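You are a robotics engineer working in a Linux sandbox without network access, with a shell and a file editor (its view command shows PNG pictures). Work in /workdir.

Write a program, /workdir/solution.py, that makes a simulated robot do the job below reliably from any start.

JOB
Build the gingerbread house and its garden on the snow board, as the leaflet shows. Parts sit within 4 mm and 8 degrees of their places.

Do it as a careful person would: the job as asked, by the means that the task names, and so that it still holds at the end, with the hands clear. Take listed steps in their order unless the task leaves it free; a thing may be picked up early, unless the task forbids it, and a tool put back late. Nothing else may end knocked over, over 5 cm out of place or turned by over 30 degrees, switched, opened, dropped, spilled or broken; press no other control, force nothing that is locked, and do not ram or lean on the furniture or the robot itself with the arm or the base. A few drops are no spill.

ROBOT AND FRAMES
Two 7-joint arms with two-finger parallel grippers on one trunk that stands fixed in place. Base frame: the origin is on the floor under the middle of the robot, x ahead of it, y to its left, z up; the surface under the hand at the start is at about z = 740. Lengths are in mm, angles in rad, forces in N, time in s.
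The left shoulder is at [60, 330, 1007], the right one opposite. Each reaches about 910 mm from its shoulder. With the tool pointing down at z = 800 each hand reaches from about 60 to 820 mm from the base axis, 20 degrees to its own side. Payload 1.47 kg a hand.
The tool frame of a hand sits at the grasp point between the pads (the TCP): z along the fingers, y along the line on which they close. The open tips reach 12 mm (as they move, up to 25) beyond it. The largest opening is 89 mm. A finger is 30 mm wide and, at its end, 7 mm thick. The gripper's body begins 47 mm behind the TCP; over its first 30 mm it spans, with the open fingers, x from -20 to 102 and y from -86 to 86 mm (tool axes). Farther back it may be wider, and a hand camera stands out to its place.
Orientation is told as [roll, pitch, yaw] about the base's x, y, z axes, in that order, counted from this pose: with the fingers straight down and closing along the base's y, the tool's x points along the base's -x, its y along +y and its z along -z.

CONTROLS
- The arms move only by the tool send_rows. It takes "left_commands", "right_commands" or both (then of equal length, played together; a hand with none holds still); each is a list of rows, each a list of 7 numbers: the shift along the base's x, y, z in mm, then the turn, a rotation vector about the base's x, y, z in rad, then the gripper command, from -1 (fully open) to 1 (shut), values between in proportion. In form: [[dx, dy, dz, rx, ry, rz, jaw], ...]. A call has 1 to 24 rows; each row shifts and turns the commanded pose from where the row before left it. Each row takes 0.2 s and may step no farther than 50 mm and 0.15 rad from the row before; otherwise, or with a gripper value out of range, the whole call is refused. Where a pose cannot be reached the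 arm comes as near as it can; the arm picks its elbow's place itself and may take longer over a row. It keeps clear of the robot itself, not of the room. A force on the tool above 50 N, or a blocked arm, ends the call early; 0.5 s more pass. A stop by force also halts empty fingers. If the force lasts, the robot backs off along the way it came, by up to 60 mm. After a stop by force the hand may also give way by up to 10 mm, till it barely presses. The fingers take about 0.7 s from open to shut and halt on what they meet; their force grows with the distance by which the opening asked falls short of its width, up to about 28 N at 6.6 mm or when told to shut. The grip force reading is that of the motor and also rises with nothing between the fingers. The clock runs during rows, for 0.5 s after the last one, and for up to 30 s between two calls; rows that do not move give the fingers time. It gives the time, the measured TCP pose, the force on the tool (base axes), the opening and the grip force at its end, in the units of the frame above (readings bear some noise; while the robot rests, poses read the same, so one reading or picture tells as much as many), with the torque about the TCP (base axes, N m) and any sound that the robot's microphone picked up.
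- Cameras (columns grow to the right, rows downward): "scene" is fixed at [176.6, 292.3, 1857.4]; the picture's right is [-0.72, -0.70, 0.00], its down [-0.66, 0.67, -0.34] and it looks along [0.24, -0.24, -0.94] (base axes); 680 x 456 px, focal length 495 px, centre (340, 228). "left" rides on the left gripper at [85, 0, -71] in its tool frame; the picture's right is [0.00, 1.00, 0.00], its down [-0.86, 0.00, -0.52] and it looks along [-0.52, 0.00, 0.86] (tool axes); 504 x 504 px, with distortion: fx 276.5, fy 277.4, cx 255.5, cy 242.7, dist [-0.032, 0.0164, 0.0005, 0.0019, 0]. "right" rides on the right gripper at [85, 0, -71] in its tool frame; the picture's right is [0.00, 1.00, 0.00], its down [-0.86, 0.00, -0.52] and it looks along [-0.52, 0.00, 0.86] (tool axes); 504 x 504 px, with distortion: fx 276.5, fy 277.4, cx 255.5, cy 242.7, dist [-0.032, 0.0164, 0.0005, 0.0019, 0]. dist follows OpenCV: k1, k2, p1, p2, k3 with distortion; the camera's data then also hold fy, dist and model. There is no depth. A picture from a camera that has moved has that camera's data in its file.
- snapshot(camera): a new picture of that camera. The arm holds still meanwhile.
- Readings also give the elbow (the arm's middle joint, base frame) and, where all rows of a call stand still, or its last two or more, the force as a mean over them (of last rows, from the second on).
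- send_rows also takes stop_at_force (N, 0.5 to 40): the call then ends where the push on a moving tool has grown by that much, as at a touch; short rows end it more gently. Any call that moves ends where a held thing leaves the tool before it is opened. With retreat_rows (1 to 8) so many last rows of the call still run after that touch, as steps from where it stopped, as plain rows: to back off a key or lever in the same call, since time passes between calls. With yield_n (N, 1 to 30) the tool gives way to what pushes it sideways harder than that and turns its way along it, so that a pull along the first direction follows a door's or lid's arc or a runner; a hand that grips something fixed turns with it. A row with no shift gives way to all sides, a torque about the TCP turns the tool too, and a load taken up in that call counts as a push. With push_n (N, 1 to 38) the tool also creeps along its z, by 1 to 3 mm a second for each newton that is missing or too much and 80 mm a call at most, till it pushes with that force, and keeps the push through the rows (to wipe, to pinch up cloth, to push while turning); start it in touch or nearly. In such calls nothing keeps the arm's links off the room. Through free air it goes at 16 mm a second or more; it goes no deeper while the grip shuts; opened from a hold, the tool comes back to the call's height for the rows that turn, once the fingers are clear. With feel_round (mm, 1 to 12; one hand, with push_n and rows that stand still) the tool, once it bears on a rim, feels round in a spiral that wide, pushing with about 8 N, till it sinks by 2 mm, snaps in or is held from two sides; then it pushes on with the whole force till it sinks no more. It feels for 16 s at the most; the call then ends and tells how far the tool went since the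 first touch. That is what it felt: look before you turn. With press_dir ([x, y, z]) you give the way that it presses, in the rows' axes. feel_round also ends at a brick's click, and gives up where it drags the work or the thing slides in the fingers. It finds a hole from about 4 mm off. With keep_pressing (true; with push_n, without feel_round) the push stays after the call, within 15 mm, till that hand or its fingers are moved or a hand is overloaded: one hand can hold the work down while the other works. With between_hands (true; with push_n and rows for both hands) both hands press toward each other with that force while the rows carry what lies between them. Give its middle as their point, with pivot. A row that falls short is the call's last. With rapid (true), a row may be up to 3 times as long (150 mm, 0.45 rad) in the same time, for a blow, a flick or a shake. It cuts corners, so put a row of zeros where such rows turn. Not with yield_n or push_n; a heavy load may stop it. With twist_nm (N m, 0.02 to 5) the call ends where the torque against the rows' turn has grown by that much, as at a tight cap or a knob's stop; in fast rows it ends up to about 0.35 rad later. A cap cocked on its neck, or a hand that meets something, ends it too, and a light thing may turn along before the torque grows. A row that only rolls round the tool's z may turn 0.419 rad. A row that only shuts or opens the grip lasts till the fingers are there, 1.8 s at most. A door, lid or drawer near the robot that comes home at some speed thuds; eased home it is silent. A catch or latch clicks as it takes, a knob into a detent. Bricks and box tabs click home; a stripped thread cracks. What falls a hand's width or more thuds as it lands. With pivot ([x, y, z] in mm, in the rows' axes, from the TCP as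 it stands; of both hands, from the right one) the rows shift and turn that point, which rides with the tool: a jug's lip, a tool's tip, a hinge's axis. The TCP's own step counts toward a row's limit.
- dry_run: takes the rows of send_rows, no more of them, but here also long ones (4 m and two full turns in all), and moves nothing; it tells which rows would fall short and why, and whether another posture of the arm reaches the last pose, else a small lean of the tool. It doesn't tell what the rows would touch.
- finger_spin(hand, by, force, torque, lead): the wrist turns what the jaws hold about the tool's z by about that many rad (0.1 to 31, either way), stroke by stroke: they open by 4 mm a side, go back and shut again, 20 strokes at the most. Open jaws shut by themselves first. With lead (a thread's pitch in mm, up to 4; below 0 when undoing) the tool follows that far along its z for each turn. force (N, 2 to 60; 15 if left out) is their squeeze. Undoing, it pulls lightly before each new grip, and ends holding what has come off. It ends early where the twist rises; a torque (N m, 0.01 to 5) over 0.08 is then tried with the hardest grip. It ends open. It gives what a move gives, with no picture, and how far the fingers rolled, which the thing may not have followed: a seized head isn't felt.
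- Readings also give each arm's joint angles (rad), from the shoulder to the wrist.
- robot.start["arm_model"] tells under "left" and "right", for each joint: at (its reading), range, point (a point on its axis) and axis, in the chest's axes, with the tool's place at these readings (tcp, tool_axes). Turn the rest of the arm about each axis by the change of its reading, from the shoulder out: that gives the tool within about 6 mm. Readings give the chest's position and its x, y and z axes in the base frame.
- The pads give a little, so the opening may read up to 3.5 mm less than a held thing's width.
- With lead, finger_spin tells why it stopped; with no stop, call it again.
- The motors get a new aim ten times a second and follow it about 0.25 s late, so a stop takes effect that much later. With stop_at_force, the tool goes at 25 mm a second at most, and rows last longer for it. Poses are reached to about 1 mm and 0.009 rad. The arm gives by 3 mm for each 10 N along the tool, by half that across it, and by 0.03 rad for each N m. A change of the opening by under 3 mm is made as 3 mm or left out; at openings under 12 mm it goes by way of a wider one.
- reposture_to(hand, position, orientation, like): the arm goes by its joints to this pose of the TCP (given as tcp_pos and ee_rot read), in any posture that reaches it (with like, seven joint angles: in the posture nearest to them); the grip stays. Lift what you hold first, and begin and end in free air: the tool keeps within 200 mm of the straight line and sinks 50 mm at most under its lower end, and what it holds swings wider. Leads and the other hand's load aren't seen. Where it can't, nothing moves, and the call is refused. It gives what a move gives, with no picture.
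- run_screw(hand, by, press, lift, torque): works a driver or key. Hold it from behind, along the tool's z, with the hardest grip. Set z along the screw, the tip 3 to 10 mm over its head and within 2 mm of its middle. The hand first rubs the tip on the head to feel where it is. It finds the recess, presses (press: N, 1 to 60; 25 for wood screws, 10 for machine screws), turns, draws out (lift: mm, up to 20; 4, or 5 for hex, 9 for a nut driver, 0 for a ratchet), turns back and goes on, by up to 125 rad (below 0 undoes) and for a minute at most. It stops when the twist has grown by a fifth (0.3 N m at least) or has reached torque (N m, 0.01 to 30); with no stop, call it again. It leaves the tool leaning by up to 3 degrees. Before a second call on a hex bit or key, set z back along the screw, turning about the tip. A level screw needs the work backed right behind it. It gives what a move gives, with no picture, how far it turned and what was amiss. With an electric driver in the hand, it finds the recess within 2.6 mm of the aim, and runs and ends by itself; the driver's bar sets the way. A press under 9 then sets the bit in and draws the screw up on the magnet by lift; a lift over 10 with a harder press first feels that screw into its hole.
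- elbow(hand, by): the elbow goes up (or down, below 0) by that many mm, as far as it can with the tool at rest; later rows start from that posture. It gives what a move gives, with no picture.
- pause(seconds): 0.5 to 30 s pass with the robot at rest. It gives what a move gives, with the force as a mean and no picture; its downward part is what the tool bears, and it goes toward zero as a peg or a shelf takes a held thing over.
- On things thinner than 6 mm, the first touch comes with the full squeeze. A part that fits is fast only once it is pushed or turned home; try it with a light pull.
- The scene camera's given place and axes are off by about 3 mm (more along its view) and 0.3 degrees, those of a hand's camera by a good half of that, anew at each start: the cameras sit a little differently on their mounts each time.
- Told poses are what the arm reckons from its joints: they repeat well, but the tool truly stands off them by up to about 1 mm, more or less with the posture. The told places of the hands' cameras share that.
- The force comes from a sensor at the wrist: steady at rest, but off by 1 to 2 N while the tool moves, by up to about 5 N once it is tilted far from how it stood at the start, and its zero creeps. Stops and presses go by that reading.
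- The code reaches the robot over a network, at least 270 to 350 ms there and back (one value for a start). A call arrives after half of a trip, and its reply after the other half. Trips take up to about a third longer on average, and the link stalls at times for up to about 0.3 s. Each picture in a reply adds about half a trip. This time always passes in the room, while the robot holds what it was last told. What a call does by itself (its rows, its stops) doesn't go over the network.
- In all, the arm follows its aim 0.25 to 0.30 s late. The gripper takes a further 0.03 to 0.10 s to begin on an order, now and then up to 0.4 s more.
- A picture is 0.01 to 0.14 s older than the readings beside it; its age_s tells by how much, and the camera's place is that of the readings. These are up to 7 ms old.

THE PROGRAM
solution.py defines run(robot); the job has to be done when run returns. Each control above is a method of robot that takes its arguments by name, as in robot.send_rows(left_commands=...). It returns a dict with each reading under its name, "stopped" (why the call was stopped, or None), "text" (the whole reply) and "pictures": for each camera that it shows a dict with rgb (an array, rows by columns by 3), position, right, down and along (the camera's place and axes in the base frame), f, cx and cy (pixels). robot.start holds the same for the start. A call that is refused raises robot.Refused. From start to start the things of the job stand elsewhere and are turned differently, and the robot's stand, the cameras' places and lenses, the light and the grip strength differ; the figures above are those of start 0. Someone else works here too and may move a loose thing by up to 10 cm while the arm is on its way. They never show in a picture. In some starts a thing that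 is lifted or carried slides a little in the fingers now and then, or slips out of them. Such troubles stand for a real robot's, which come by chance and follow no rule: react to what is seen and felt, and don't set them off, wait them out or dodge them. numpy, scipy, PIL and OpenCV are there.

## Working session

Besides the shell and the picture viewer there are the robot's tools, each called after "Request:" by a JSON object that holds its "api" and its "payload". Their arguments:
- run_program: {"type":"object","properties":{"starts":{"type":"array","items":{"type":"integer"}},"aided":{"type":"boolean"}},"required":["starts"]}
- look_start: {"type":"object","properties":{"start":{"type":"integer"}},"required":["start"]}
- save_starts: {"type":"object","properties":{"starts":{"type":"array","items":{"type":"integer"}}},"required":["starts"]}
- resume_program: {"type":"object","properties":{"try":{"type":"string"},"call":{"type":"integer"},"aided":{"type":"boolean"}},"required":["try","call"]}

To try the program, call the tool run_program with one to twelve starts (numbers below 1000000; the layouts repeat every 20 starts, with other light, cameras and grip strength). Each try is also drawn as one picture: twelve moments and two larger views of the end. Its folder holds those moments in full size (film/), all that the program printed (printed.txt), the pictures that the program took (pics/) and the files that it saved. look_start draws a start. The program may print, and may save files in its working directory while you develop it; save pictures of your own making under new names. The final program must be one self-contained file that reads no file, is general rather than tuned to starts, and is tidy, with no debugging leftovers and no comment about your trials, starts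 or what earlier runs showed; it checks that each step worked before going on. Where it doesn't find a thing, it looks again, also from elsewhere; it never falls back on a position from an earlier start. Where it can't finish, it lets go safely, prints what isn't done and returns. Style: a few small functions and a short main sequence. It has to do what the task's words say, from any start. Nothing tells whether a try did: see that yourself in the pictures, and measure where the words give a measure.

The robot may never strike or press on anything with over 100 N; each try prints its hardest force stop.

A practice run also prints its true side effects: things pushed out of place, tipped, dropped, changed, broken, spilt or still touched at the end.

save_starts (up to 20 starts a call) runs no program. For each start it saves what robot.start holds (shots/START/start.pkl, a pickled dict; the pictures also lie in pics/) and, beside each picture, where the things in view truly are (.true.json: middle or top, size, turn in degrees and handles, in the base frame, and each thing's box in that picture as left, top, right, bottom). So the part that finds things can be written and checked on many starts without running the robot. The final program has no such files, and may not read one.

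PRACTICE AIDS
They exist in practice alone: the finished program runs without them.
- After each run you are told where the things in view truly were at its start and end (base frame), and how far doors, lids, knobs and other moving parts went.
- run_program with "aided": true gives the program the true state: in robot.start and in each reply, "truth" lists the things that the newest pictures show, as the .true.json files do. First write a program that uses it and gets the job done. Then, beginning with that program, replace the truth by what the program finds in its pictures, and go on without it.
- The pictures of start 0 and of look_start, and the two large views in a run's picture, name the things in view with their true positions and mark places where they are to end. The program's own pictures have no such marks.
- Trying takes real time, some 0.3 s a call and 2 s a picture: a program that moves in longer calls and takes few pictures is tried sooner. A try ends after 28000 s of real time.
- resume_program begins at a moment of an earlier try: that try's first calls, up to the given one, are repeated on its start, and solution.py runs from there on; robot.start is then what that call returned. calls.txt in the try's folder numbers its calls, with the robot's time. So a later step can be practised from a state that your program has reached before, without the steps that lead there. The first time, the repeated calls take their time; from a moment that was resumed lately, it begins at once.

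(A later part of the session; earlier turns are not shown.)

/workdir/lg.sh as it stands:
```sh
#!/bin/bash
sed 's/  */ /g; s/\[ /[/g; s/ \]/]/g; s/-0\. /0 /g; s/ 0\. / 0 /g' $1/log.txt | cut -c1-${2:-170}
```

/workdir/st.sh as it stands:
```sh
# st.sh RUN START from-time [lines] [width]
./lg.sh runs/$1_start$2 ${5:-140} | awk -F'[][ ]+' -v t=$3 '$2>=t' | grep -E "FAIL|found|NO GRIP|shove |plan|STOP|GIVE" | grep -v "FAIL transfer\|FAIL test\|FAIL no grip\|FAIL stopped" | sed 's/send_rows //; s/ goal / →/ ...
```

```bash
cd /workdir && wc -l src/*.py && cat src/e_job.py
```

```text
  187 src/a_geometry.py
  350 src/b_vision.py
  191 src/c_arm.py
  223 src/d_things.py
  635 src/e_job.py
  102 src/f_dev.py
 1688 total


# ---------------------------------------------------------------- finding things

ALIKE = [{"chocolate", "ginger"}, {"wood", "baked", "yellow", "not gold"}, {"white", "snow", "striped"}, {"green"},
         {"red", "pink", "rosy", "striped"}, {"printed", "ginger"}, {"printed", "wood", "baked"}]
HOVER = 70


class Scene:
    """Where the things are, as far as the pictures have shown."""

    def __init__(self):
        self.board = Thing("snow board", [BOARD, BOARD_SIDES], at(z=BOARD_Z))
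        racks = [Thing("wall rack", [WALL_RACK], at(z=RACK_Z)), Thing("garden rack", [GARDEN_RACK], at(z=RACK_Z))]
        self.leaflet = Thing("leaflet", [LEAFLET], at(z=TABLE_Z), printed=DRAWINGS,
                             blue=[(x, -12, 0) for x in range(-220, 221, 10)])
        self.parts = parts_in_order(*racks)
        self.bases, self.table = [self.board, *racks], False
        self.things = [*self.bases, self.leaflet, *self.parts]

    def known(self, but=None):
        return [t for t in self.things if t is not but and (t.base if isinstance(t.base, Thing) else t).found]

    def group(self, thing):
        """A thing, and if it is a rack, what stands in it."""
        return [thing, *(p for p in self.parts if p.base is thing is not self.board)]

    def outlines(self, view, thing):
        """A thing's outlines, without what the hand and other parts hide or may be taken for."""
        def in_front(other):
            rays = carry(other.pose, other.solids[0].inside) - view.pose[:3, 3]
            lengths, ray = np.linalg.norm(rays, axis=1), thing.middle - view.pose[:3, 3]
            return lengths[np.argmax(rays @ ray / lengths)] < np.linalg.norm(ray)

        parts = [t for t in self.known(but=thing) if isinstance(t, Part) and (
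            not isinstance(thing, Part) or in_front(t) or t.solids[0].colour == thing.solids[0].colour)]
        hidden = view.hidden_by([view.hand, *((s, t.pose) for t in parts for s in t.solids)])
        floor = BOARD_Z + 1 if isinstance(thing, Part) and thing.base else 0.0
        return [outline(view, solid, thing.pose, hidden, floor) for solid in thing.solids]

    def trial(self, views, thing, pose, slack, rounds=1):
        """Fits a thing near a pose; gives the share of its outline that shows, and the better pose."""
        before, held = thing.local, isinstance(thing.base, Arm)
        for _ in range(rounds):
            thing.put(pose, thing.base)
            frame = thing.base.pose @ at(z=15) if held else level(pose, pose[2, 3])
            outlines = [o for view in views for t in self.group(thing) for o in self.outlines(view, t)]
            motion, share = fit(outlines, frame, slack, squash=0.03 * held)
            pose = motion @ pose
        thing.local = before
        return share, pose

    def confirm(self, view, thing, slack, least=0.45, variants=(at(),)):
        """Measures a thing near where it should be, or near variants of that; tells whether the picture shows it."""
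        share, pose = best(self.trial([view], thing, thing.pose @ variant, slack) for variant in variants)
        log(f"   fit {thing.name} d {vec(inv(thing.pose) @ pose)} share {share:.2f} n {fit.total}", error(thing, pose) if isinstance(thing, Part) else "")  # DEV
        record(view, thing, pose)  # DEV
        if share > least:
            thing.put(pose, thing.base)
        return share > least

    def check_hold(self, view, part):
        """Measures how a roof panel hangs in the hand; the other parts are guided by touch."""
        if part.solids[0] is ROOF:
            for drops in ((0, 5, 10), (0,)):
                self.confirm(view, part, IN_HAND, variants=[at(z=-drop) for drop in drops])

    def check_foot(self, view, part, seat):
        """Measures where the foot of a part that can swing in the fingers stands; gives how far it was off.

        A little of that is no swing for a lollipop, but comes of where its ball sits between the pads.
        """
        rim, foot = seat.world(seat.rim), part.pose @ seat.tip
        reach = 12 if seat.misses else 3
        shifts = np.mgrid[0:1, -reach:reach:0.2, 0:1] if seat.side else np.mgrid[-20:20:0.2, -5:5:0.2, 0:1]
        shifts, hidden = shifts.reshape(3, -1).T @ rim[:3, :3].T, view.hidden_by([(OPENINGS, self.board.pose)])
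        shift, clarity = foot_shift(view, part.solids[-1], part.pose, foot, shifts, hidden)
        log(f"   foot {(rim[:3, :3].T @ shift).round(1)} {clarity:.2f}")  # DEV
        uv = foot_shift.uv  # DEV
        if not seat.side:
            shift = shift - foot_shift(view, HOLE, rim, rim, shifts[np.linalg.norm(shifts, axis=1) < 5], 0 * hidden)[0]
            log(f"   less hole {(rim[:3, :3].T @ shift).round(1)}")  # DEV
            uv = np.r_[uv, foot_shift.uv]  # DEV
        record(view, part, part.pose, uv)  # DEV
        if clarity < 0.2:
            return 0.0 if seat.side else np.inf
        lever = (part.pose @ part.grip.tool @ at(z=fingertip(part.grip.width)))[2, 3] - foot[2, 3] + 18
        swing = shift if seat.side else shift * (1 - 1.5 / max(np.linalg.norm(shift), 1.5))
        turn = from_vector(np.r_[foot[:3, 3] + shift, np.cross(swing, [0, 0, 1 / lever])])
        part.put(turn @ at(*-foot[:3, 3]) @ part.pose, part.base)
        return np.linalg.norm(shift)

    def marks(self, thing, plan):
        """Points by colour of a thing, of the bright parts that stand in it, and of the table around it."""
        marks = {}
        for t in [t for t in self.group(thing) if t is thing or t.solids[0] is not DOOR]:
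            for colour, points in [(t.solids[0].colour, t.solids[0].inside), *t.signs.items()]:
                marks.setdefault(colour, []).extend(carry(t.pose, points))
        margin = carry(thing.pose, thing.points)[:, None, :2] + circle(8 if any(thing.sway) else 14, sides=8)
        ring = cv2.convexHull(np.float32(margin.reshape(-1, 2)))[:, 0]
        marks.setdefault("blue", Solid("blue", slab([ring], TABLE_Z + 6, TABLE_Z + 6), spacing=1).points)
        return {colour: carry(inv(plan), np.random.default_rng(0).permutation(points)[:70])
                for colour, points in marks.items()}

    def chances(self, view, thing, colours):
        """Where a view shows edges and these colours, other than on known things; those count as blue table."""
        known, hand, maps = self.known(but=thing), view.hidden_by([view.hand]), {}
        bodies = [(s, t.pose) for t in known for s in t.solids]
        bodies.sort(key=lambda body: carry(body[1], body[0].middle)[2])
        topmost = 0 * hand
        for rank, body in enumerate(bodies, 1):
            topmost[binary_fill_holes(view.cover([body]))] = rank
        for colour in reversed(colours):
            ranks = [rank for rank, (s, _) in enumerate(bodies, 1)
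                     if s is LEAFLET or any({colour, s.colour} <= kind for kind in ALIKE)]
            alike, faint = widened(np.isin(topmost, ranks)), (0.55 if all(thing.sway) else 0.25) * view.maps[colour]
            maps[colour] = np.where(alike > 0, view.maps.get("surely " + colour, faint), view.maps[colour])
        maps["blue"] = np.maximum(view.maps["blue"], widened(topmost > 0) * (0.9 - view.maps[colour] * (1 - alike)))
        drawn = hand.copy()
        for t in known:
            for u, v in view.project(carry(t.pose, t.points)).clip(-9, 999).round().astype(int):
                cv2.circle(drawn, (u, v), 2, 1.0, -1)
        maps = {colour: np.where(hand > 0, np.float32(0.1), m) for colour, m in maps.items()}
        return maps | {"edges": edge_map(view.rgb) * (1 - 0.8 * drawn[..., None])}

    def find(self, views, thing, near, radius, seats=()):
        """Searches pictures for a thing that is loose or in one of the seats; tells whether it was found.

        Board and racks are rather shifted than turned.
        """
        steady, before, thing.found = thing.found and not isinstance(thing, Part), thing.local, False
        dump_find(self, views, thing, near, radius)  # DEV
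        start = thing.local = thing.lying if any(thing.sway) else before
        plan = at(*carry(start, thing.points).mean(0))
        body = np.hstack([solid.edges for solid in thing.solids])[:, ::1 + len(thing.points) // 150] @ start[:3, :3].T
        body[0], marks = body[0] + (start - plan)[:3, 3], self.marks(thing, plan)
        seats = [(base, local) for base, local in seats if base]
        search = Search(views, [self.chances(view, thing, marks) for view in views], marks, plan[2, 3],
                        body, relief(self.known(but=thing)), thing.sway)

        def judge(local, doubt, base=None):
            thing.base, thing.local = base, local
            slack = IN_SLOT if base else thing.slack
            pose = self.trial(views, thing, thing.pose, slack, rounds=2)[1]
            shares = np.array([self.trial([view], thing, pose, np.minimum(slack, ROUGH))[:1] for view in views])
            place = place_of(pose @ inv(start) @ plan)[None]
            doubt *= (1.15 if slack is TUMBLED else 1) * (2 if steady and apart(before, pose)[1] > 45 else 1)
            doubt *= 1 + bool(seats) * 0.5 * np.hypot(*(place[0, :2] - near)) / radius
            score = search.pooled(place, search.likeness(place) ** 2 * shares * search.sharpness(place))[0] / doubt
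            log(f"   find {thing.name} {base and base.name} {vec(pose)} like {search.likeness(place)[:, 0].round(2)} sharp {search.sharpness(place)[:, 0].round(2)} shares {shares[:, 0].round(2)} -> {score:.2f}", error(thing, pose) if isinstance(thing, Part) else "", level=2)  # DEV
            return score, pose, base

        thing.found = True
        hints = [place_of(base.pose @ local @ at(-pitch / 4, 0, abs(pitch) / 4, roll, pitch) @ inv(start) @ plan)
                 for base, local in seats if all(thing.sway)
                 for roll in (-20, 0, 20) for pitch in (-70, -45, -20, 0, 20, 45, 70)]
        places = search.run(near, radius, hints)
        results = [judge(at(*place) @ inv(plan) @ start, doubt) for place, doubt in places]
        thing.local = best(results)[1]
        turns = [at(*thing.middle) @ at(yaw=yaw) @ at(*-thing.middle) @ thing.pose for yaw in (90, 180, 270)]
        results += [judge(turn, 1.0) for turn in (turns if thing.slack is LOOSE else turns[1:2])]
        results += [judge(local, 0.75, base) for base, local in seats]
        score, pose, base = best(results)
        thing.found = score > 0.16
        thing.put(*((pose, base) if thing.found else (before, None)))
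        log(f"   found {thing.name} {base and base.name} {vec(pose)} {score:.2f}", error(thing, pose) if isinstance(thing, Part) else "")  # DEV
        return thing.found

    def allot_roofs(self):
        """Gives each roof panel the side of the house that is nearer to it."""
        first, second = (part for part in self.parts if part.solids[0] is ROOF)
        if (first.middle[1] > second.middle[1]) != (self.board.pose[1, 0] < 0):
            first.goals, second.goals = second.goals, first.goals

    def is_built(self, part):
        """Whether a part is at its goal, and has not merely fallen there."""
        gaps = [(np.linalg.norm(carry(goal, part.solids[0].middle) - carry(part.local, part.solids[0].middle)),
                 apart(goal, part.local)[1]) for goal in part.goals]
        return part.base is self.board and not part.under_way and any(gap < 5.5 and angle < 10 for gap, angle in gaps)

    def obstacles(self, part):
        """The relief of the other things, with a wall at the table's edge."""
        return np.where(self.table, relief(self.known(but=part)), np.float32(100))

    def room(self, part, height):
        """For each cell of a relief, how far it is from what stands higher than this over the table."""
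        return 2 * cv2.distanceTransform(np.uint8(self.obstacles(part) < height), cv2.DIST_L2, 5)

    def shoves(self, part):
        """Ways for the fingertips to push a part, each with its drawback, which is low if it gets free or topples.

        A roof panel is not to fall on its knob.
        """
        points, heights = carry(part.pose, part.points), self.obstacles(part)
        low, tall = (self.room(part, points[:, 2].min() - TABLE_Z + height) for height in (6, 50))
        crowded, up = np.exp(-low / 20) + np.exp(-tall / 60), (part.pose @ inv(part.lying))[:3, 2]
        for yaw, length in product(range(0, 360, 15), (45, 75, 110)):
            line = at(*part.middle[:2], yaw=yaw)
            x, y, z = carry(inv(line), points).T
            start, top, tipping = x[np.abs(y) < 12].min() - 24, z[np.abs(y) < 12].max(), up @ line[:3, 0]
            way = np.linspace(0, length, 12)[:, None] * line[:3, 0]
            floor = TABLE_Z + 2.5 + sample(heights, cells(carry(line, [start + 15, 0, 0]) + way)).max()
            drawback = 40 * (sample(low, cells(points + way[:, None])) < 3).mean() + length / 100
            drawback += 6 * sample(crowded, cells(points + way[-1])).mean()
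            if floor < top + 2:
                yield (drawback + (3 * tipping if part.solids[0] is ROOF else -1.5 * abs(tipping)),
                       [line @ at(start + s, 0, max(floor, top - 15)) for s in np.linspace(0, length + 15, 4)])

    def free_spots(self, part):
        """A few places on the table, near to a part, with room to lay it down."""
        spots, chosen = np.mgrid[300:641:20, -440:441:20].reshape(2, -1).T, []
        merit = np.minimum(sample(self.room(part, 1), cells(spots)), np.ptp(part.points, axis=0).max() / 2 + 60)
        merit -= np.hypot(*(spots - part.middle[:2]).T) / 30
        for _ in range(3):
            chosen.append(spots[merit.argmax()])
            merit[np.hypot(*(spots - chosen[-1]).T) < 110] = -np.inf
        return chosen

    def clearance(self, tool, width, way, but):
        """The least gap between a hand and the things around it, at a pose and on its way up from there."""
        boxes = hand_boxes(width)
        corners = carry(tool, boxes[:, CORNERS])
        heights = (corners[..., 2] - TABLE_Z - sample(relief(self.bases), cells(corners))).min(1)
        if heights.min() < -1:
            return 0.0
        points = np.vstack([carry(t.pose, np.r_[s.points[::2], s.inside[::2]])
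                            for t in self.known(but) for s in t.solids])
        near = (np.linalg.norm(points - tool[:3, 3], axis=1) < 330) & (points[:, 2] > corners[..., 2].min() + 1.2)
        points = np.vstack([carry(inv(way(tool, height)), points[near]) for height in (0, 25, 50)])
        outside = np.maximum(boxes[:, None, :3] - points, points - boxes[:, None, 3:])
        return np.linalg.norm(outside.clip(0), axis=2).min(initial=heights[4:].min() - 10)


def best(results):
    return max(results, key=lambda result: result[0])


def cheapest(options):
    return min(options, key=lambda option: option[0])


# ---------------------------------------------------------------- building

class Builder:
< truncated lines 253-342 >
...ilure("it is not in its place")
        if seen or scene.find([view], thing, thing.middle[:2], 130):
            return view if max(apart(expected, thing.pose)) < 15 else None
        self.survey()
        if not thing.found:
            raise Failure(f"the {thing.name} is not to be seen")

    def plan_shove(self, part):
        """The cost, arm, direction, start and end of the best push; a direction that was blocked before is shunned."""
        choice, shoves = (np.inf, None, None, None, None), sorted(self.scene.shoves(part), key=lambda shove: shove[0])
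        for (drawback, way), touch, arm in product(shoves, touches(), self.arms):
            direction = round(heading(way[0]) / 45)
            cost = drawback + touch.drawback + self.setbacks[part, direction]
            if cost < choice[0]:
                cost += self.cost(arm, part, touch, *way, opening=0)
                choice = cheapest([choice, (cost, arm, direction, way[0] @ touch.tool, way[-1] @ touch.tool)])
        return choice

    def shove(self, part):
        """Pushes a part that cannot be taken as it is, with the shut fingers."""
        _, arm, direction, start, end = self.plan_shove(part)
        self.tries = 0
        log("   shove", f"{_:.2f}", *([arm.side, vec(start), vec(end)] if arm else []))  # DEV
        if arm:
            self.setbacks[part, direction] += 2
            self.use(arm)
            arm.set_width(0)
            arm.travel(lifted(start, HOVER))
            if not (arm.feel(start, force=3) or arm.feel(end, step=2.5, force=3)):
                self.setbacks[part, direction] = 0
            log("   shoved", vec(arm.pose), arm.force())  # DEV
            arm.move(lifted(arm.pose, HOVER))
        part.lose()

    def approach(self, arm, part, grip):
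        """Brings a hand over a part; tells whether the part is seen where the hand expects it."""
        self.use(arm)
        arm.set_width(grip.opening)
        arm.travel(lifted(part.pose @ grip.tool, HOVER))
        view, leans = self.locate(arm, part.base or part), (0, -6, 6) if grip.width < 10 else [0]
        if view and part.base and not self.scene.confirm(view, part, IN_SLOT, 0.35, [at(roll=lean) for lean in leans]):
            raise Failure("it is not in its place")
        return bool(view)

    def pick(self, arm, part, grip):
        tool = part.pose @ grip.tool
        arm.feel(withdrawn(tool, 45), step=10, force=5)
        if arm.feel(withdrawn(tool, 3), force=3):
            raise Failure("the fingers met something on the way down")
        arm.move(tool)
        if not arm.grip(grip.width, grip.force):
            raise Failure("the fingers missed it")
        if part.solids[0] is CANE:
            self.scene.things.append(Thing("candy stick's rest", [CANE_REST], level(part.pose, RACK_Z)))
            self.scene.things[-1].found = True
        part.base, part.local, part.grip, part.under_way, self.tries = arm, inv(grip.tool), grip, True, 0
        arm.move(lifted(arm.pose, 16), step=4)
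        arm_drop(part)  # DEV

    def press(self, arm, part, pose, **options):
        """Moves a held part toward a pose, till it bears with a force that its grip can take."""
        options = {"step": part.grip.force / 9, "force": 1 + part.grip.force / 4.5} | options
        arm.feel(pose @ inv(part.local), **options)
        if not arm.holds:
            raise Failure("it slipped out of the fingers")

    def touch(self, arm, part, seat, aim, depth):
        """Lowers a part gently till it stands, and gives its offset.  A stop above the rim is tried again."""
        for _ in range(3):
            before = seat.offset(part.pose)[2]
            self.press(arm, part, seat.pose(*aim, -depth), step=0.45, force=1.5, yield_n=1.2)
            offset = seat.offset(part.pose)
            log(f"   touch {aim} at {offset.round(1)} F {arm.force()}")  # DEV
            if offset[2] < 1 or before - offset[2] < 0.7:
                break
        return offset

    def back_off(self, arm, part, seat, height):
        arm.move(seat.shifted(arm.pose, 0, 0, height - seat.offset(part.pose)[2]), step=5)

    def hover(self, arm, part, seat):
        """Carries a part over its seat; tells whether the seat's base is seen there."""
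        arm.travel(lifted(seat.pose() @ inv(part.local), HOVER))
        view = self.locate(arm, seat.base)
        log(f"   hand {part.name} pinch {arm.pinch} width {arm.width}", error(part))  # DEV
        if view:
            self.scene.check_hold(view, part)
            arm_drop(part, "drop2", [1, 2])  # DEV
            arm.move(lifted(seat.pose() @ inv(part.local), 35))
        return bool(view)

    def gauge(self, arm, part, seat):
        """Sets a part down beside its hole, to learn where its foot is; tells whether the base has stayed."""
        self.press(arm, part, seat.pose(*seat.beside, 16), step=4, force=2)
        height, view = self.touch(arm, part, seat, seat.beside, 8)[2], arm.look()
        stayed = self.scene.confirm(view, seat.base, CLOSE)
        log(f"   gauge {seat.offset(part.pose).round(1)}", error(part))  # DEV
        part.put(lifted(part.pose, -seat.offset(part.pose)[2]), arm)
        swing = self.scene.check_foot(view, part, seat) if part.grip.width > 10 and seat.base is self.scene.board else 0
        if stayed and (height < -6 or swing > 10):
            raise Failure("it hangs askew in the fingers")
        return stayed

    def find_hole(self, arm, part, seat):
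        """Dips a part's tip where the hole is likeliest, till it sinks in."""
        for _ in range(8):
            aim = seat.next_aim()
            arm.move(lifted(arm.pose, 3.5), seat.pose(*aim, 2.5) @ inv(part.local), step=4)
            x, y, z = self.touch(arm, part, seat, aim, 5)
            if z < -2.5:
                return True
            part.put(lifted(part.pose, -np.clip(z, -0.4, 0.4)), arm)
            seat.misses.append((x, y, 0.85))
        return False

    def right_up(self, arm, part, seat):
        """Slides a plate's corner to the end of the slot, and turns the plate upright about it."""
        self.press(arm, part, seat.shifted(part.pose, 7.5 * seat.side, 0, 0.4), step=0.6, force=2.5)
        log(f"   slide {seat.offset(part.pose).round(1)} F {arm.force()}")  # DEV
        edge = at(*carry(part.pose @ seat.tip, [0, 0, 4]), yaw=heading(seat.base.pose))
        self.press(arm, part, edge @ at(z=-4) @ inv(seat.tip), step=1.2, yield_n=1.2)
        log(f"   upright {vec(inv(seat.world(seat.goal)) @ part.pose)} F {arm.force()}")  # DEV

    def push_home(self, arm, part, seat):
        """Pushes a part down, giving way to what guides it; tells whether it came to its goal."""
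        short = seat.offset(part.pose)[2] + seat.depth
        for _ in range(3):
            self.press(arm, part, seat.shifted(part.pose, 0, 0, -short - 5), yield_n=1.2)
            before, short = short, seat.offset(part.pose)[2] + seat.depth
            log(f"   push {vec(inv(seat.world(seat.goal)) @ part.pose)} F {arm.force()}")  # DEV
            if short < 1.5 or before - short < 1:
                break
        return short < max(4, 0.3 * seat.depth)

    def slot_in(self, arm, part, seat):
        if not (self.gauge(arm, part, seat) and self.find_hole(arm, part, seat)):
            return False
        if seat.side:
            self.right_up(arm, part, seat)
        return self.push_home(arm, part, seat)

    def lower_in(self, arm, part, seat):
        """Lowers a part onto those that guide it, and tries beside that where it stands on a rim."""
        self.press(arm, part, seat.pose(0, 0, 12), step=3, force=2)
        view = arm.look()
        if not self.scene.confirm(view, seat.base, CLOSE):
            return False
        self.scene.check_hold(view, part)
        for _ in range(8):
            aim, height = seat.next_aim(), seat.offset(part.pose)[2]
            self.press(arm, part, seat.pose(*aim, height), step=0.6, force=2)
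            if height > 0:
                self.touch(arm, part, seat, aim, 1)
            log(f"   aim {aim} at {seat.offset(part.pose).round(1)}", error(part))  # DEV
            if self.push_home(arm, part, seat):
                return True
            seat.misses.append((*aim, 0.85))
            self.back_off(arm, part, seat, seat.offset(part.pose)[2] + 3)
        return False

    def release(self, arm, part, base):
        part.put(part.pose, base)
        part.under_way = False
        arm.set_width(arm.width + 9)
        arm.move(arm.pose @ at(z=-30) if part.solids[0] is ROOF else lifted(arm.pose, 30), step=10)
        arm.move(lifted(arm.pose, 40))

    def set_down(self, arm, part, seat):
        """Lays a held part on the table, or fits it into its seat."""
        if seat.base is None:
            arm.travel(lifted(seat.goal @ inv(part.local), 40))
            self.press(arm, part, lifted(seat.goal, 12), step=4, force=2)
            self.press(arm, part, lifted(seat.goal, -3), step=0.8, force=2)
            return self.release(arm, part, None)
        for _ in range(4):
            if self.hover(arm, part, seat):
                if (self.slot_in if seat.in_hole else self.lower_in)(arm, part, seat):
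                    return self.release(arm, part, seat.base)
                self.back_off(arm, part, seat, 14)
                seat.misses = [(x, y, 0.7 * certainty) for x, y, certainty in seat.misses]
        raise Failure("it does not go in")

    def table_seats(self, part, stance):
        stance = at(*-carry(stance, part.solids[0].middle)[:2]) @ stance
        return [Seat(part, None, at(*spot, yaw=yaw) @ stance)
                for spot in self.scene.free_spots(part) for yaw in range(0, 360, 45)]

    def put_back(self, arm, part, source):
        """Frees the hand of a part: into the slot that it came from, or else onto a free place of the table."""
        with suppress(OutOfReach):
            arm.move(lifted(arm.pose, 15), step=5)
        seats = [source] if source.base else self.table_seats(part, part.lying)
        cost, seat = cheapest((self.cost(arm, part, part.grip, *seat.poses()), seat) for seat in seats)
        if cost < np.inf:
            self.set_down(arm, part, seat)

    def transfer(self, part, grips, seats):
        """Takes a part to one of the seats, unless it turns out to have been moved or has to be pushed free first."""
        _, arm, grip, seat = self.plan(part, part.pose, grips, seats)
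        if arm is None: log("   NO GRIP", arm)  # DEV
        if test_drag(part): self.tries = 9  # DEV
        self.tries += 1
        if part.base is None and self.tries > (1 if arm is None else 3):
            return self.shove(part)
        if arm is None:
            part.under_way = False
            raise Failure("no grip reaches both its place and its goal")
        log(f"  plan {part.name}: {arm.side} cost {_:.2f} grip {grips.index(grip)} goal {vec(seat.goal)}")  # DEV
        try:
            if self.approach(arm, part, grip):
                source = Seat(part, part.base, part.local)
                self.pick(arm, part, grip)
                self.set_down(arm, part, seat)
                self.check(arm, part, seat)
        except Failure as trouble:
            log("   FAIL transfer", trouble, arm.pinch, arm.width)  # DEV
            self.setbacks[arm, grip] += 0.7
            self.setbacks[arm, part] += isinstance(trouble, OutOfReach)
            if part.base is arm and arm.holds:
                self.put_back(arm, part, source)
            raise

    def check(self, arm, part, seat):
        """Looks whether a part has stayed where it was put."""
        part.local = seat.goal
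        if seat.base:
            view = arm.look()
            self.scene.confirm(view, seat.base, CLOSE)
            if not self.scene.confirm(view, part, ON_BOARD, 0.3, part.leanings):
                part.lose()

    def stages(self, part):
        """Grips and seats for a part: first its goal, then places that are ever further from that."""
        grips, board = part.grips + part.turning_grips, self.scene.board
        yield part.grips, [Seat(part, board, goal) for goal in part.goals]
        if part.solids[0] in SPANS:
            steady = [grip for grip in grips if grip.width < 10 or part.solids[0] is not GABLE]
            yield steady, self.table_seats(part, at(z=TABLE_Z))
            yield part.grips, [Seat(part, board, stand) for stand in part.stands]
        yield grips, self.table_seats(part, part.lying)

    def next_stage(self, part):
        """The best stage that a part can be brought to, with those of its seats from which it goes on well."""
        later = []
        for grips, seats in self.stages(part):
            if later:
                costs = [min(self.plan(part, seat.world(seat.goal), *stage)[0] for stage in later) for seat in seats]
                seats = [seat for seat, cost in zip(seats, costs) if cost < min(costs) + 1]
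            if self.plan(part, part.pose, grips, seats)[0] < (np.inf if part.base else 5.5):
                break
            later.append((grips, seats[::1 + len(seats) // 12]))
        return grips, seats

    def build(self, part):
        """Builds a part in, beginning anew after a mishap; tells whether it is at its goal."""
        for _ in range(20):
            log(f"== {part.name}")  # DEV
            if STATE["t"] > config(self).get("cap", 3000): return False  # DEV
            try:
                if not self.in_sight(part):
                    return False
                if not self.scene.is_built(part):
                    self.transfer(part, *self.next_stage(part))
            except Failure as trouble:
                print(f"Trouble with the {part.name}: {trouble}")
                log("   FAIL", trouble, error(part))  # DEV
                self.let_go(part)
            if self.scene.is_built(part):
                return True
        return False

    def let_go(self, part):
        """Sets a part down right where it is, if a hand still holds it, and takes the hands up."""
        for arm in self.arms:
            with suppress(Failure):
                if part.base is arm and arm.holds:
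                    arm.feel(lifted(arm.pose, TABLE_Z - arm.pose[2, 3]), step=3)
            with suppress(Failure):
                if arm.pose[2, 3] < 1000:
                    arm.set_width(arm.width + 9)
                    arm.feel(lifted(arm.pose, 70), force=10)
        part.lose()


def run(robot):
    robot = Logged(robot)  # DEV
    builder = Builder(robot)
    with suppress(Failure):
        builder.survey()
    builder.scene.allot_roofs()
    parts = builder.scene.parts
    for index, part in enumerate(parts):
        if not wanted(builder, index): continue  # DEV
        if not builder.build(part):
            print("Not built in:", ", ".join(left.name for left in parts[index:]))
            if give_up(builder, part): continue  # DEV
            break
    for arm in builder.arms:
        with suppress(Failure):
            arm.park()
    finish(robot, builder)  # DEV
```

```bash
cd /workdir && sed -n 250,345p src/e_job.py
```

```text
        self.turns, self.setbacks, self.tries = cycle([30, 150, 270, 70, 190, 310, 110, 230, 350]), Counter(), 0

    def use(self, arm):
        for other in self.arms:
            if other is not arm:
                other.park()

    def overview(self, arm, pose):
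        self.use(arm)
        if all(part.base is not arm for part in self.scene.parts):
            arm.set_width(89)
        arm.travel(pose @ DOWN)
        return arm.look()

    def survey(self):
        """Finds what is missing on the table, from further places if need be."""
        for x, y in ((375, 170), (500, 330), (300, 100)):
            views = [self.overview(arm, at(x, y * arm.sign, 1180, yaw=12 * arm.sign)) for arm in self.arms[::-1]]
            self.scene.table |= table_in(views)
            for thing in self.scene.things:
                if not thing.found:
                    self.scene.find(views, thing, (520, 0), 650)
            if all(thing.found for thing in self.scene.things):
                break

    def look_around(self, part):
        """Searches for a part from three sides of where it was last, open ones first; tells whether it was found."""
        spot, scene = part.middle[:2], self.scene
        part.lose()
        arm, heights, aim = self.arms[int(spot[1] < 0)], relief(scene.known()), np.array([[*spot, BOARD_Z + 15]])
        poses = [arm.viewpoint(spot, next(self.turns)) for _ in range(5)]
        poses.sort(key=lambda pose: not unblocked(heights, aim, (pose @ DOWN @ arm.mount)[:3, 3])[0])
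        views = [self.overview(arm, pose) for pose in poses[:3]]
        for base in scene.bases:
            near = np.hypot(*(base.middle[:2] - spot)) < 200
            if near and not any(scene.confirm(view, base, LOOSE) for view in views):
                base.found = scene.find(views, base, base.middle[:2], 150) or base is not scene.board
        seats = [(scene.board, part.goals[0] @ leaning) for leaning in part.leanings]
        return scene.find(views, part, spot, 250, [*seats, part.home])

    def recover(self, part):
        """Searches for a part that is not where it should be; tells whether it was found."""
        for _ in range(2):
            if self.look_around(part):
                return True
            self.survey()
        return self.look_around(part)

    def in_sight(self, part):
        """Searches for the board and a part, unless their places are known; tells whether they now are."""
        if not self.scene.board.found:
            self.survey()
        return self.scene.board.found and ((part.base or part).found or self.recover(part))

    def cost(self, arm, part, grip, *poses, opening=8, way=lifted):
        """How awkward it is to come from above to a part in this grip at these poses, and to open further there."""
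        tools = [pose @ grip.tool for pose in poses]
        if tools[0][2, 2] > -0.45:
            return np.inf
        strain = arm.posture(tools[0])[1] + arm.posture(lifted(tools[-1], HOVER))[1]
        if strain == np.inf:
            return np.inf
        gap = min(self.scene.clearance(tool, grip.width + opening, way, part) for tool in tools)
        return strain + np.exp(-gap / 3) if gap > 1 else np.inf

    def plan(self, part, source, grips, seats):
        """The cost, arm, grip and seat that suit both ends of a part's way best."""
        options = [(np.inf, None, None, None)]
        for arm in self.arms:
            for grip in grips:
                taking = self.cost(arm, part, grip, source, opening=14, way=withdrawn)
                taking += grip.drawback + self.setbacks[arm, grip] + self.setbacks[arm, part]
                if taking < cheapest(options)[0]:
                    options += [(taking + self.cost(arm, part, grip, *seat.poses()), arm, grip, seat) for seat in seats]
        return cheapest(options)

    def locate(self, arm, thing):
        """Measures a loose thing from where the hand is, searching for it if need be; gives the view if it stayed."""
        expected, view, scene = thing.pose, arm.look(), self.scene
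        if isinstance(thing, Part):
            least = 0.35 if all(thing.sway) else 0.45 if any(thing.sway) else 0.65
            seen = scene.confirm(view, thing, thing.slack, least)
        else:
            seen = scene.confirm(view, thing, CLOSE, 0.7) or scene.confirm(view, thing, LOOSE)
        if not seen and any(thing.sway):
            raise Failure("it is not in its place")
        if seen or scene.find([view], thing, thing.middle[:2], 130):
            return view if max(apart(expected, thing.pose)) < 15 else None
        self.survey()
        if not thing.found:
            raise Failure(f"the {thing.name} is not to be seen")

    def plan_shove(self, part):
        """The cost, arm, direction, start and end of the best push; a direction that was blocked before is shunned."""
        choice, shoves = (np.inf, None, None, None, None), sorted(self.scene.shoves(part), key=lambda shove: shove[0])
        for (drawback, way), touch, arm in product(shoves, touches(), self.arms):
```

```bash
cd /workdir && for s in 277 284 287; do echo "--- $s"; ./st.sh 032 $s 450 45 150; done
```

```text
--- 277
[475.0 c210 p27] plan fence: right cost 0.48 grip 1 →[-85. -82. -12. 0 0. 180.]
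[513.2 c226 p28] STOP test drop in row 10 of 21
[541.6 c242 p31] found fence None [555.1 -13.6 757.1 79.5 -0.3 -85.3] 0.43 true: [0.5 1.5 1.9] yaw 0 tilt 90/80
[541.6 c242 p31] NO GRIP None
[598.2 c258 p34] found fence None [554.6 -13.6 759.6 84.5 1.9 -85.9] 0.48 true: [0.7 1.2 1.] yaw 1 tilt 90/85
[598.2 c258 p34] NO GRIP None
[598.2 c258 p34] shove 3.97 right [489.9 -37.5 790.7 180. 25. -75.] [610.6 -5.1 790.7 180. 25. -75.]
[676.0 c281 p37] found fence None [561.6 -10.6 762.1 90. 0 -83.7] 0.78 true: [-0.1 0.9 0.7] yaw -0 tilt 90/90
[676.0 c281 p37] NO GRIP None
[730.0 c296 p40] found fence None [561.7 -12.1 763.9 90. 0 -86.1] 0.74 true: [-0.6 -0.9 0.8] yaw 2 tilt 90/90
[730.0 c296 p40] plan fence: right cost 4.01 grip 22 →[455.6 -255.6 743. 90. 0 -135.]
[807.5 c317 p41] plan fence: right cost 3.21 grip 8 →[440. -360. 740. 0 0. -135.]
[887.3 c338 p42] plan fence: right cost 0.65 grip 5 →[-85. -82. -12. 0 0. 0.]
[1046.9 c408 p48] plan red lollipop: right cost 2.35 grip 14 →[460. -340. 751. 0 78. 90.]
[1104.6 c428 p49] plan red lollipop: left cost 2.36 grip 1 →[-27. -80. 32. 0 0. 135.]
[1183.1 c461 p53] plan yellow lollipop: left cost 2.39 grip 1 →[27. -80. 32. 0 0. 120.]
[1216.3 c475 p54] STOP test drop in row 13 of 24
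[1251.1 c493 p57] found yellow lollipop None [354.4 -156.1 752. 0 78.1 175.] 0.43 true: [0.3 0.4 -1.6] yaw 78 tilt 79/78
[1251.1 c493 p57] plan yellow lollipop: left cost 2.46 grip 0 →[27. -80. 32. 0 0. 120.]
[1286.2 c503 p58] FAIL the fingers met something on the way down true: [0.8 0.8 0.5] yaw 79 tilt 79/78
[1333.4 c525 p61] found yellow lollipop None [355.4 -156.6 750.9 0 78. 172.7] 0.60 true: [-0.7 -0.7 -0.3] yaw 80 tilt 79/78
[1333.4 c525 p61] plan yellow lollipop: left cost 3.18 grip 0 →[27. -80. 32. 0 0. 120.]
--- 284
[451.3 c208 p26] plan fence: right cost 0.79 grip 1 →[-85. -82. -12. 0 0. 180.]
[488.0 c224 p27] STOP test drop in row 18 of 24
[514.5 c240 p30] found fence None [521.2 -23.8 765.3 90. 0 165.] 0.83 true: [2.5 -2.3 2.] yaw -0 tilt 90/90
[514.5 c240 p30] NO GRIP None
[571.7 c257 p33] found fence None [519.2 -21.9 759. 83.2 -0.9 164.7] 0.83 true: [0.2 1.3 1.] yaw 0 tilt 90/83
[571.7 c257 p33] NO GRIP None
[571.7 c257 p33] shove 7.98 right [584.4 4.3 790.4 180. -25. 105.] [463.7 -28. 790.4 180. -25. 105.]
[651.6 c281 p36] found fence None [490.9 -27.6 761. 90. 0 165.] 0.60 true: [0.7 2. 0.2] yaw 0 tilt 90/90
[651.6 c281 p36] NO GRIP None
[706.5 c297 p39] found fence None [490.8 -27.6 759.1 86.2 -0.9 165.1] 0.80 true: [0.6 2.4 0.4] yaw -0 tilt 90/86
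[706.5 c297 p39] NO GRIP None
[706.5 c297 p39] shove 6.95 right [436.4 -16.7 790.4 180. -25. 90.] [561.4 -16.7 790.4 180. -25. 90.]
[798.3 c322 p42] found fence None [578.9 -13.2 758.8 75.2 -0.3 -164.3] 0.69 true: [1.2 -1.4 -0.3] yaw 0 tilt 90/75
[798.3 c322 p42] plan fence: right cost 2.63 grip 32 →[415.6 -175.6 743. 90. 0 -135.]
[866.5 c342 p43] plan fence: right cost 3.75 grip 8 →[-85. -82. -12. 0 0. 180.]
[953.3 c383 p47] plan fence: right cost 0.64 grip 1 →[85. -82. -12. 0 0. 180.]
[988.8 c398 p48] STOP test drop in row 1 of 21
[1025.1 c416 p51] found fence None [473.1 -44.2 757.5 0 0 33.8] 0.42 true: [0. 0.3 2.5] yaw 0 tilt 0/0
[1025.1 c416 p51] plan fence: right cost 0.66 grip 5 →[85. -82. -12. 0 0. 0.]
[1117.9 c454 p55] plan red lollipop: left cost 2.73 grip 1 →[-27. -80. 32. 0 0. 135.]
[1170.5 c473 p56] STOP test drop in row 20 of 24
[1201.2 c490 p59] found red lollipop None [418.6 52.1 775.3 0 70.4 24.2] 0.13 true: [11. 14.1 25.6] yaw -83 tilt 78/70
[1235.0 c505 p61] found red lollipop None [418.4 53.8 782. 0 62.5 136.7] 0.22 true: [15.7 -15.6 16.3] yaw -16 tilt 78/62
[1280.3 c524 p64] found red lollipop None [418.5 55.3 776. 0 69.6 -102.7] 0.27 true: [2.1 2.1 -0.9] yaw 44 tilt 78/70
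[1280.3 c524 p64] NO GRIP None
[1342.2 c542 p67] found red lollipop None [417.8 56.7 775.9 0 69.6 34.] 0.14 true: [11.8 7.5 25.6] yaw 87 tilt 78/70
[1382.6 c558 p69] found red lollipop None [417.6 53.7 777.1 0 71.6 4.7] 0.15 true: [11.1 15.8 21.] yaw -64 tilt 78/72
[1413.0 c572 p71] found red lollipop None [418.2 52.2 769.1 0 81.6 94.9] 0.11 true: [3.6 -7.3 33.4] yaw 26 tilt 78/82
[1440.8 c586 p73] found red lollipop None [414. 53.5 781.3 0 61.7 32.6] 0.20 true: [19.9 8.5 25.5] yaw 88 tilt 78/62
[1465.6 c601 p76] found red lollipop None [415.5 51.6 778.2 0 68.7 106.3] 0.13 true: [15. -13.3 27.] yaw 15 tilt 78/69
[1502.9 c616 p78] found red lollipop None [417.7 51.9 780.3 0 61.8 140.5] 0.20 true: [14. -18. 16.6] yaw -20 tilt 78/62
[1543.7 c634 p81] found red lollipop None [422. 55.8 773.9 0 72.1 -99.2] 0.18 true: [1.2 -0.3 1.] yaw 40 tilt 78/72
[1543.7 c634 p81] NO GRIP None
[1543.7 c634 p81] shove inf
[1606.0 c651 p84] found red lollipop None [422.4 52.7 774.1 -180. 51.7 120.8] 0.12 true: [13.5 10.3 9.3] yaw 0 tilt 78/128
[1647.6 c667 p86] found red lollipop None [417.7 52. 779.7 0 62.7 140.3] 0.21 true: [13.5 -17.9 17.1] yaw -19 tilt 78/63
[1691.0 c685 p89] found red lollipop None [415.6 53.7 777.8 0 66.1 31.] 0.17 true: [15.3 9.6 26.8] yaw -90 tilt 78/66
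[1691.0 c685 p89] NO GRIP None
[1748.5 c702 p92] found red lollipop None [419.1 52.2 775. 0 83.4 -96.4] 0.18 true: [4.9 2.9 -2.4] yaw 37 tilt 78/83
[1748.5 c702 p92] NO GRIP None
[1748.5 c702 p92] shove inf
[1820.3 c721 p95] found red lollipop None [413.7 55.1 777.3 0 66.6 33.6] 0.19 true: [15.2 6.7 28.2] yaw 87 tilt 78/67
[1820.3 c721 p95] NO GRIP None
[1880.5 c739 p98] found red lollipop None [419.8 53. 774. 0 71.6 101.4] 0.17 true: [10.7 -7.5 29.7] yaw 20 tilt 78/72
[1880.5 c739 p98] NO GRIP None
--- 287
[453.8 c201 p26] plan fence: right cost 0.66 grip 1 →[-85. -82. -12. 0 0. 180.]
[490.4 c216 p27] STOP test drop in row 17 of 24
[518.1 c232 p30] found fence None [437. -117.4 764.5 90. 0 157.] 0.70 true: [2.3 -1.5 1.3] yaw -1 tilt 90/90
[518.1 c232 p30] NO GRIP None
[579.3 c249 p33] found fence None [435.4 -115.3 764. 90. 0 156.] 0.64 true: [0.4 -0.9 0.1] yaw 0 tilt 90/90
[579.3 c249 p33] NO GRIP None
[579.3 c249 p33] shove 5.83 right [502.7 -90.3 790.5 180. -25. 105.] [382. -122.7 790.5 180. -25. 105.]
[657.1 c272 p36] found fence None [437.7 -117.2 762.5 90. 0 158.3] 0.68 true: [2.4 0.5 0.9] yaw -2 tilt 90/90
[657.1 c272 p36] NO GRIP None
[713.5 c288 p39] found fence None [434.6 -115.9 759.6 85.7 -0.3 156.6] 0.55 true: [-0.3 1.6 1.1] yaw -1 tilt 90/86
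[713.5 c288 p39] NO GRIP None
[713.5 c288 p39] shove 6.01 right [384.5 -90.7 790.8 180. -25. 75.] [505.2 -123.1 790.8 180. -25. 75.]
[793.1 c311 p42] found fence None [435.9 -115.8 759.4 87.8 -2.9 157.5] 0.72 true: [0.7 2.7 0.4] yaw -1 tilt 90/88
[793.1 c311 p42] NO GRIP None
[857.0 c328 p45] found fence None [435.9 -116.5 759.9 87.7 -2.5 158.2] 0.53 true: [0.5 2.1 1.1] yaw -2 tilt 90/88
[857.0 c328 p45] NO GRIP None
[857.0 c328 p45] shove 6.02 right [503. -106.5 790.5 180. -25. 90.] [378. -106.5 790.5 180. -25. 90.]
[936.3 c351 p48] found fence None [419.4 -114.7 760.2 90. -3.5 157.] 0.56 true: [0.4 2.8 0.4] yaw -1 tilt 90/90
[936.3 c351 p48] NO GRIP None
[1001.4 c368 p51] found fence None [417.5 -114.7 759.3 87.4 1.6 154.1] 0.69 true: [-0.5 2.6 1.3] yaw 2 tilt 90/87
[1001.4 c368 p51] NO GRIP None
[1001.4 c368 p51] shove 8.56 right [485.3 -90. 790.7 180. -25. 105.] [364.5 -122.4 790.7 180. -25. 105.]
[1077.5 c390 p54] found fence None [419.1 -113.9 761.3 90.9 -3.8 155.] 0.37 true: [0.4 2.1 -0.2] yaw 1 tilt 90/91
[1077.5 c390 p54] NO GRIP None
[1135.2 c405 p57] found fence None [419.3 -114.4 759.5 90.8 0.5 155.9] 0.40 true: [0.3 3.8 0.1] yaw 0 tilt 90/91
[1135.2 c405 p57] NO GRIP None
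[1135.2 c405 p57] shove 8.97 right [369.2 -89.2 790.9 180. -25. 75.] [490. -121.6 790.9 180. -25. 75.]
[1230.0 c431 p60] found fence None [522.6 -155.9 761.8 91.7 -1.3 166.9] 0.48 true: [0.4 1.8 -0.7] yaw 0 tilt 90/92
[1230.0 c431 p60] plan fence: left cost 2.83 grip 32 →[395.6 275.6 743. 90. 0 -45.]
[1311.4 c453 p61] plan fence: right cost 3.68 grip 8 →[-85. -82. -12. 0 0. 180.]
[1452.9 c515 p67] plan red lollipop: right cost 3.01 grip 0 →[-27. -80. 32. 0 0. 90.]
[1497.2 c530 p68] STOP test drop in row 2 of 24
[1526.3 c547 p71] found red lollipop snow board [353.7 30.9 791.1 -4.4 3.7 -89.] 0.01 true: [150.3 -235.2 -638.2] yaw 80 tilt 79/6
[1565.8 c561 p73] found red lollipop None [948.9 162.1 751.4 0 78. -119.1] 0.02 true: [723.5 -647.9 518.1] yaw -70 tilt 79/78
[1597.5 c575 p75] found red lollipop None [952.3 141.2 750.4 0 86.1 -116.8] 0.06 true: [641.2 -685.9 571.8] yaw -72 tilt 79/86
[1628.2 c589 p77] found red lollipop None [591.8 8.7 769.2 180. 65.4 23.] 0.04 true: [350.8 -118.7 743.4] yaw -32 tilt 79/115
[1666.5 c607 p80] found red lollipop None [214.2 183.6 751.4 0 78. 16.7] 0.01 true: [545.9 -214.4 -317.7] yaw -26 tilt 79/78
[1708.3 c622 p82] found red lollipop None [591.6 42.3 772.2 -180. 25.3 -178.5] 0.03 true: [740.5 -111.3 356.6] yaw -11 tilt 79/155
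[1740.5 c636 p84] found red lollipop None [949. 144.1 751.2 0 78. -132.3] 0.04 true: [747.9 -497.2 632.8] yaw -57 tilt 79/78
[1774.0 c651 p86] found red lollipop None [603.3 22.3 769.7 180. 64.9 -13.7] 0.02 true: [353.9 228.5 726.1] yaw 5 tilt 79/115
[1816.3 c670 p89] found red lollipop None [488.8 112.6 768.9 0 79.9 -71.3] 0.01 true: [620.3 -458.4 -42.] yaw 62 tilt 79/80
[1816.3 c670 p89] GIVE UP red lollipop
[1816.3 c670 p89] plan yellow lollipop: right cost 1.57 grip 11 →[600. -440. 751. 0 78. -90.]
[1886.3 c690 p90] plan yellow lollipop: right cost 2.07 grip 0 →[27. -80. 32. 0 0. 60.]
```

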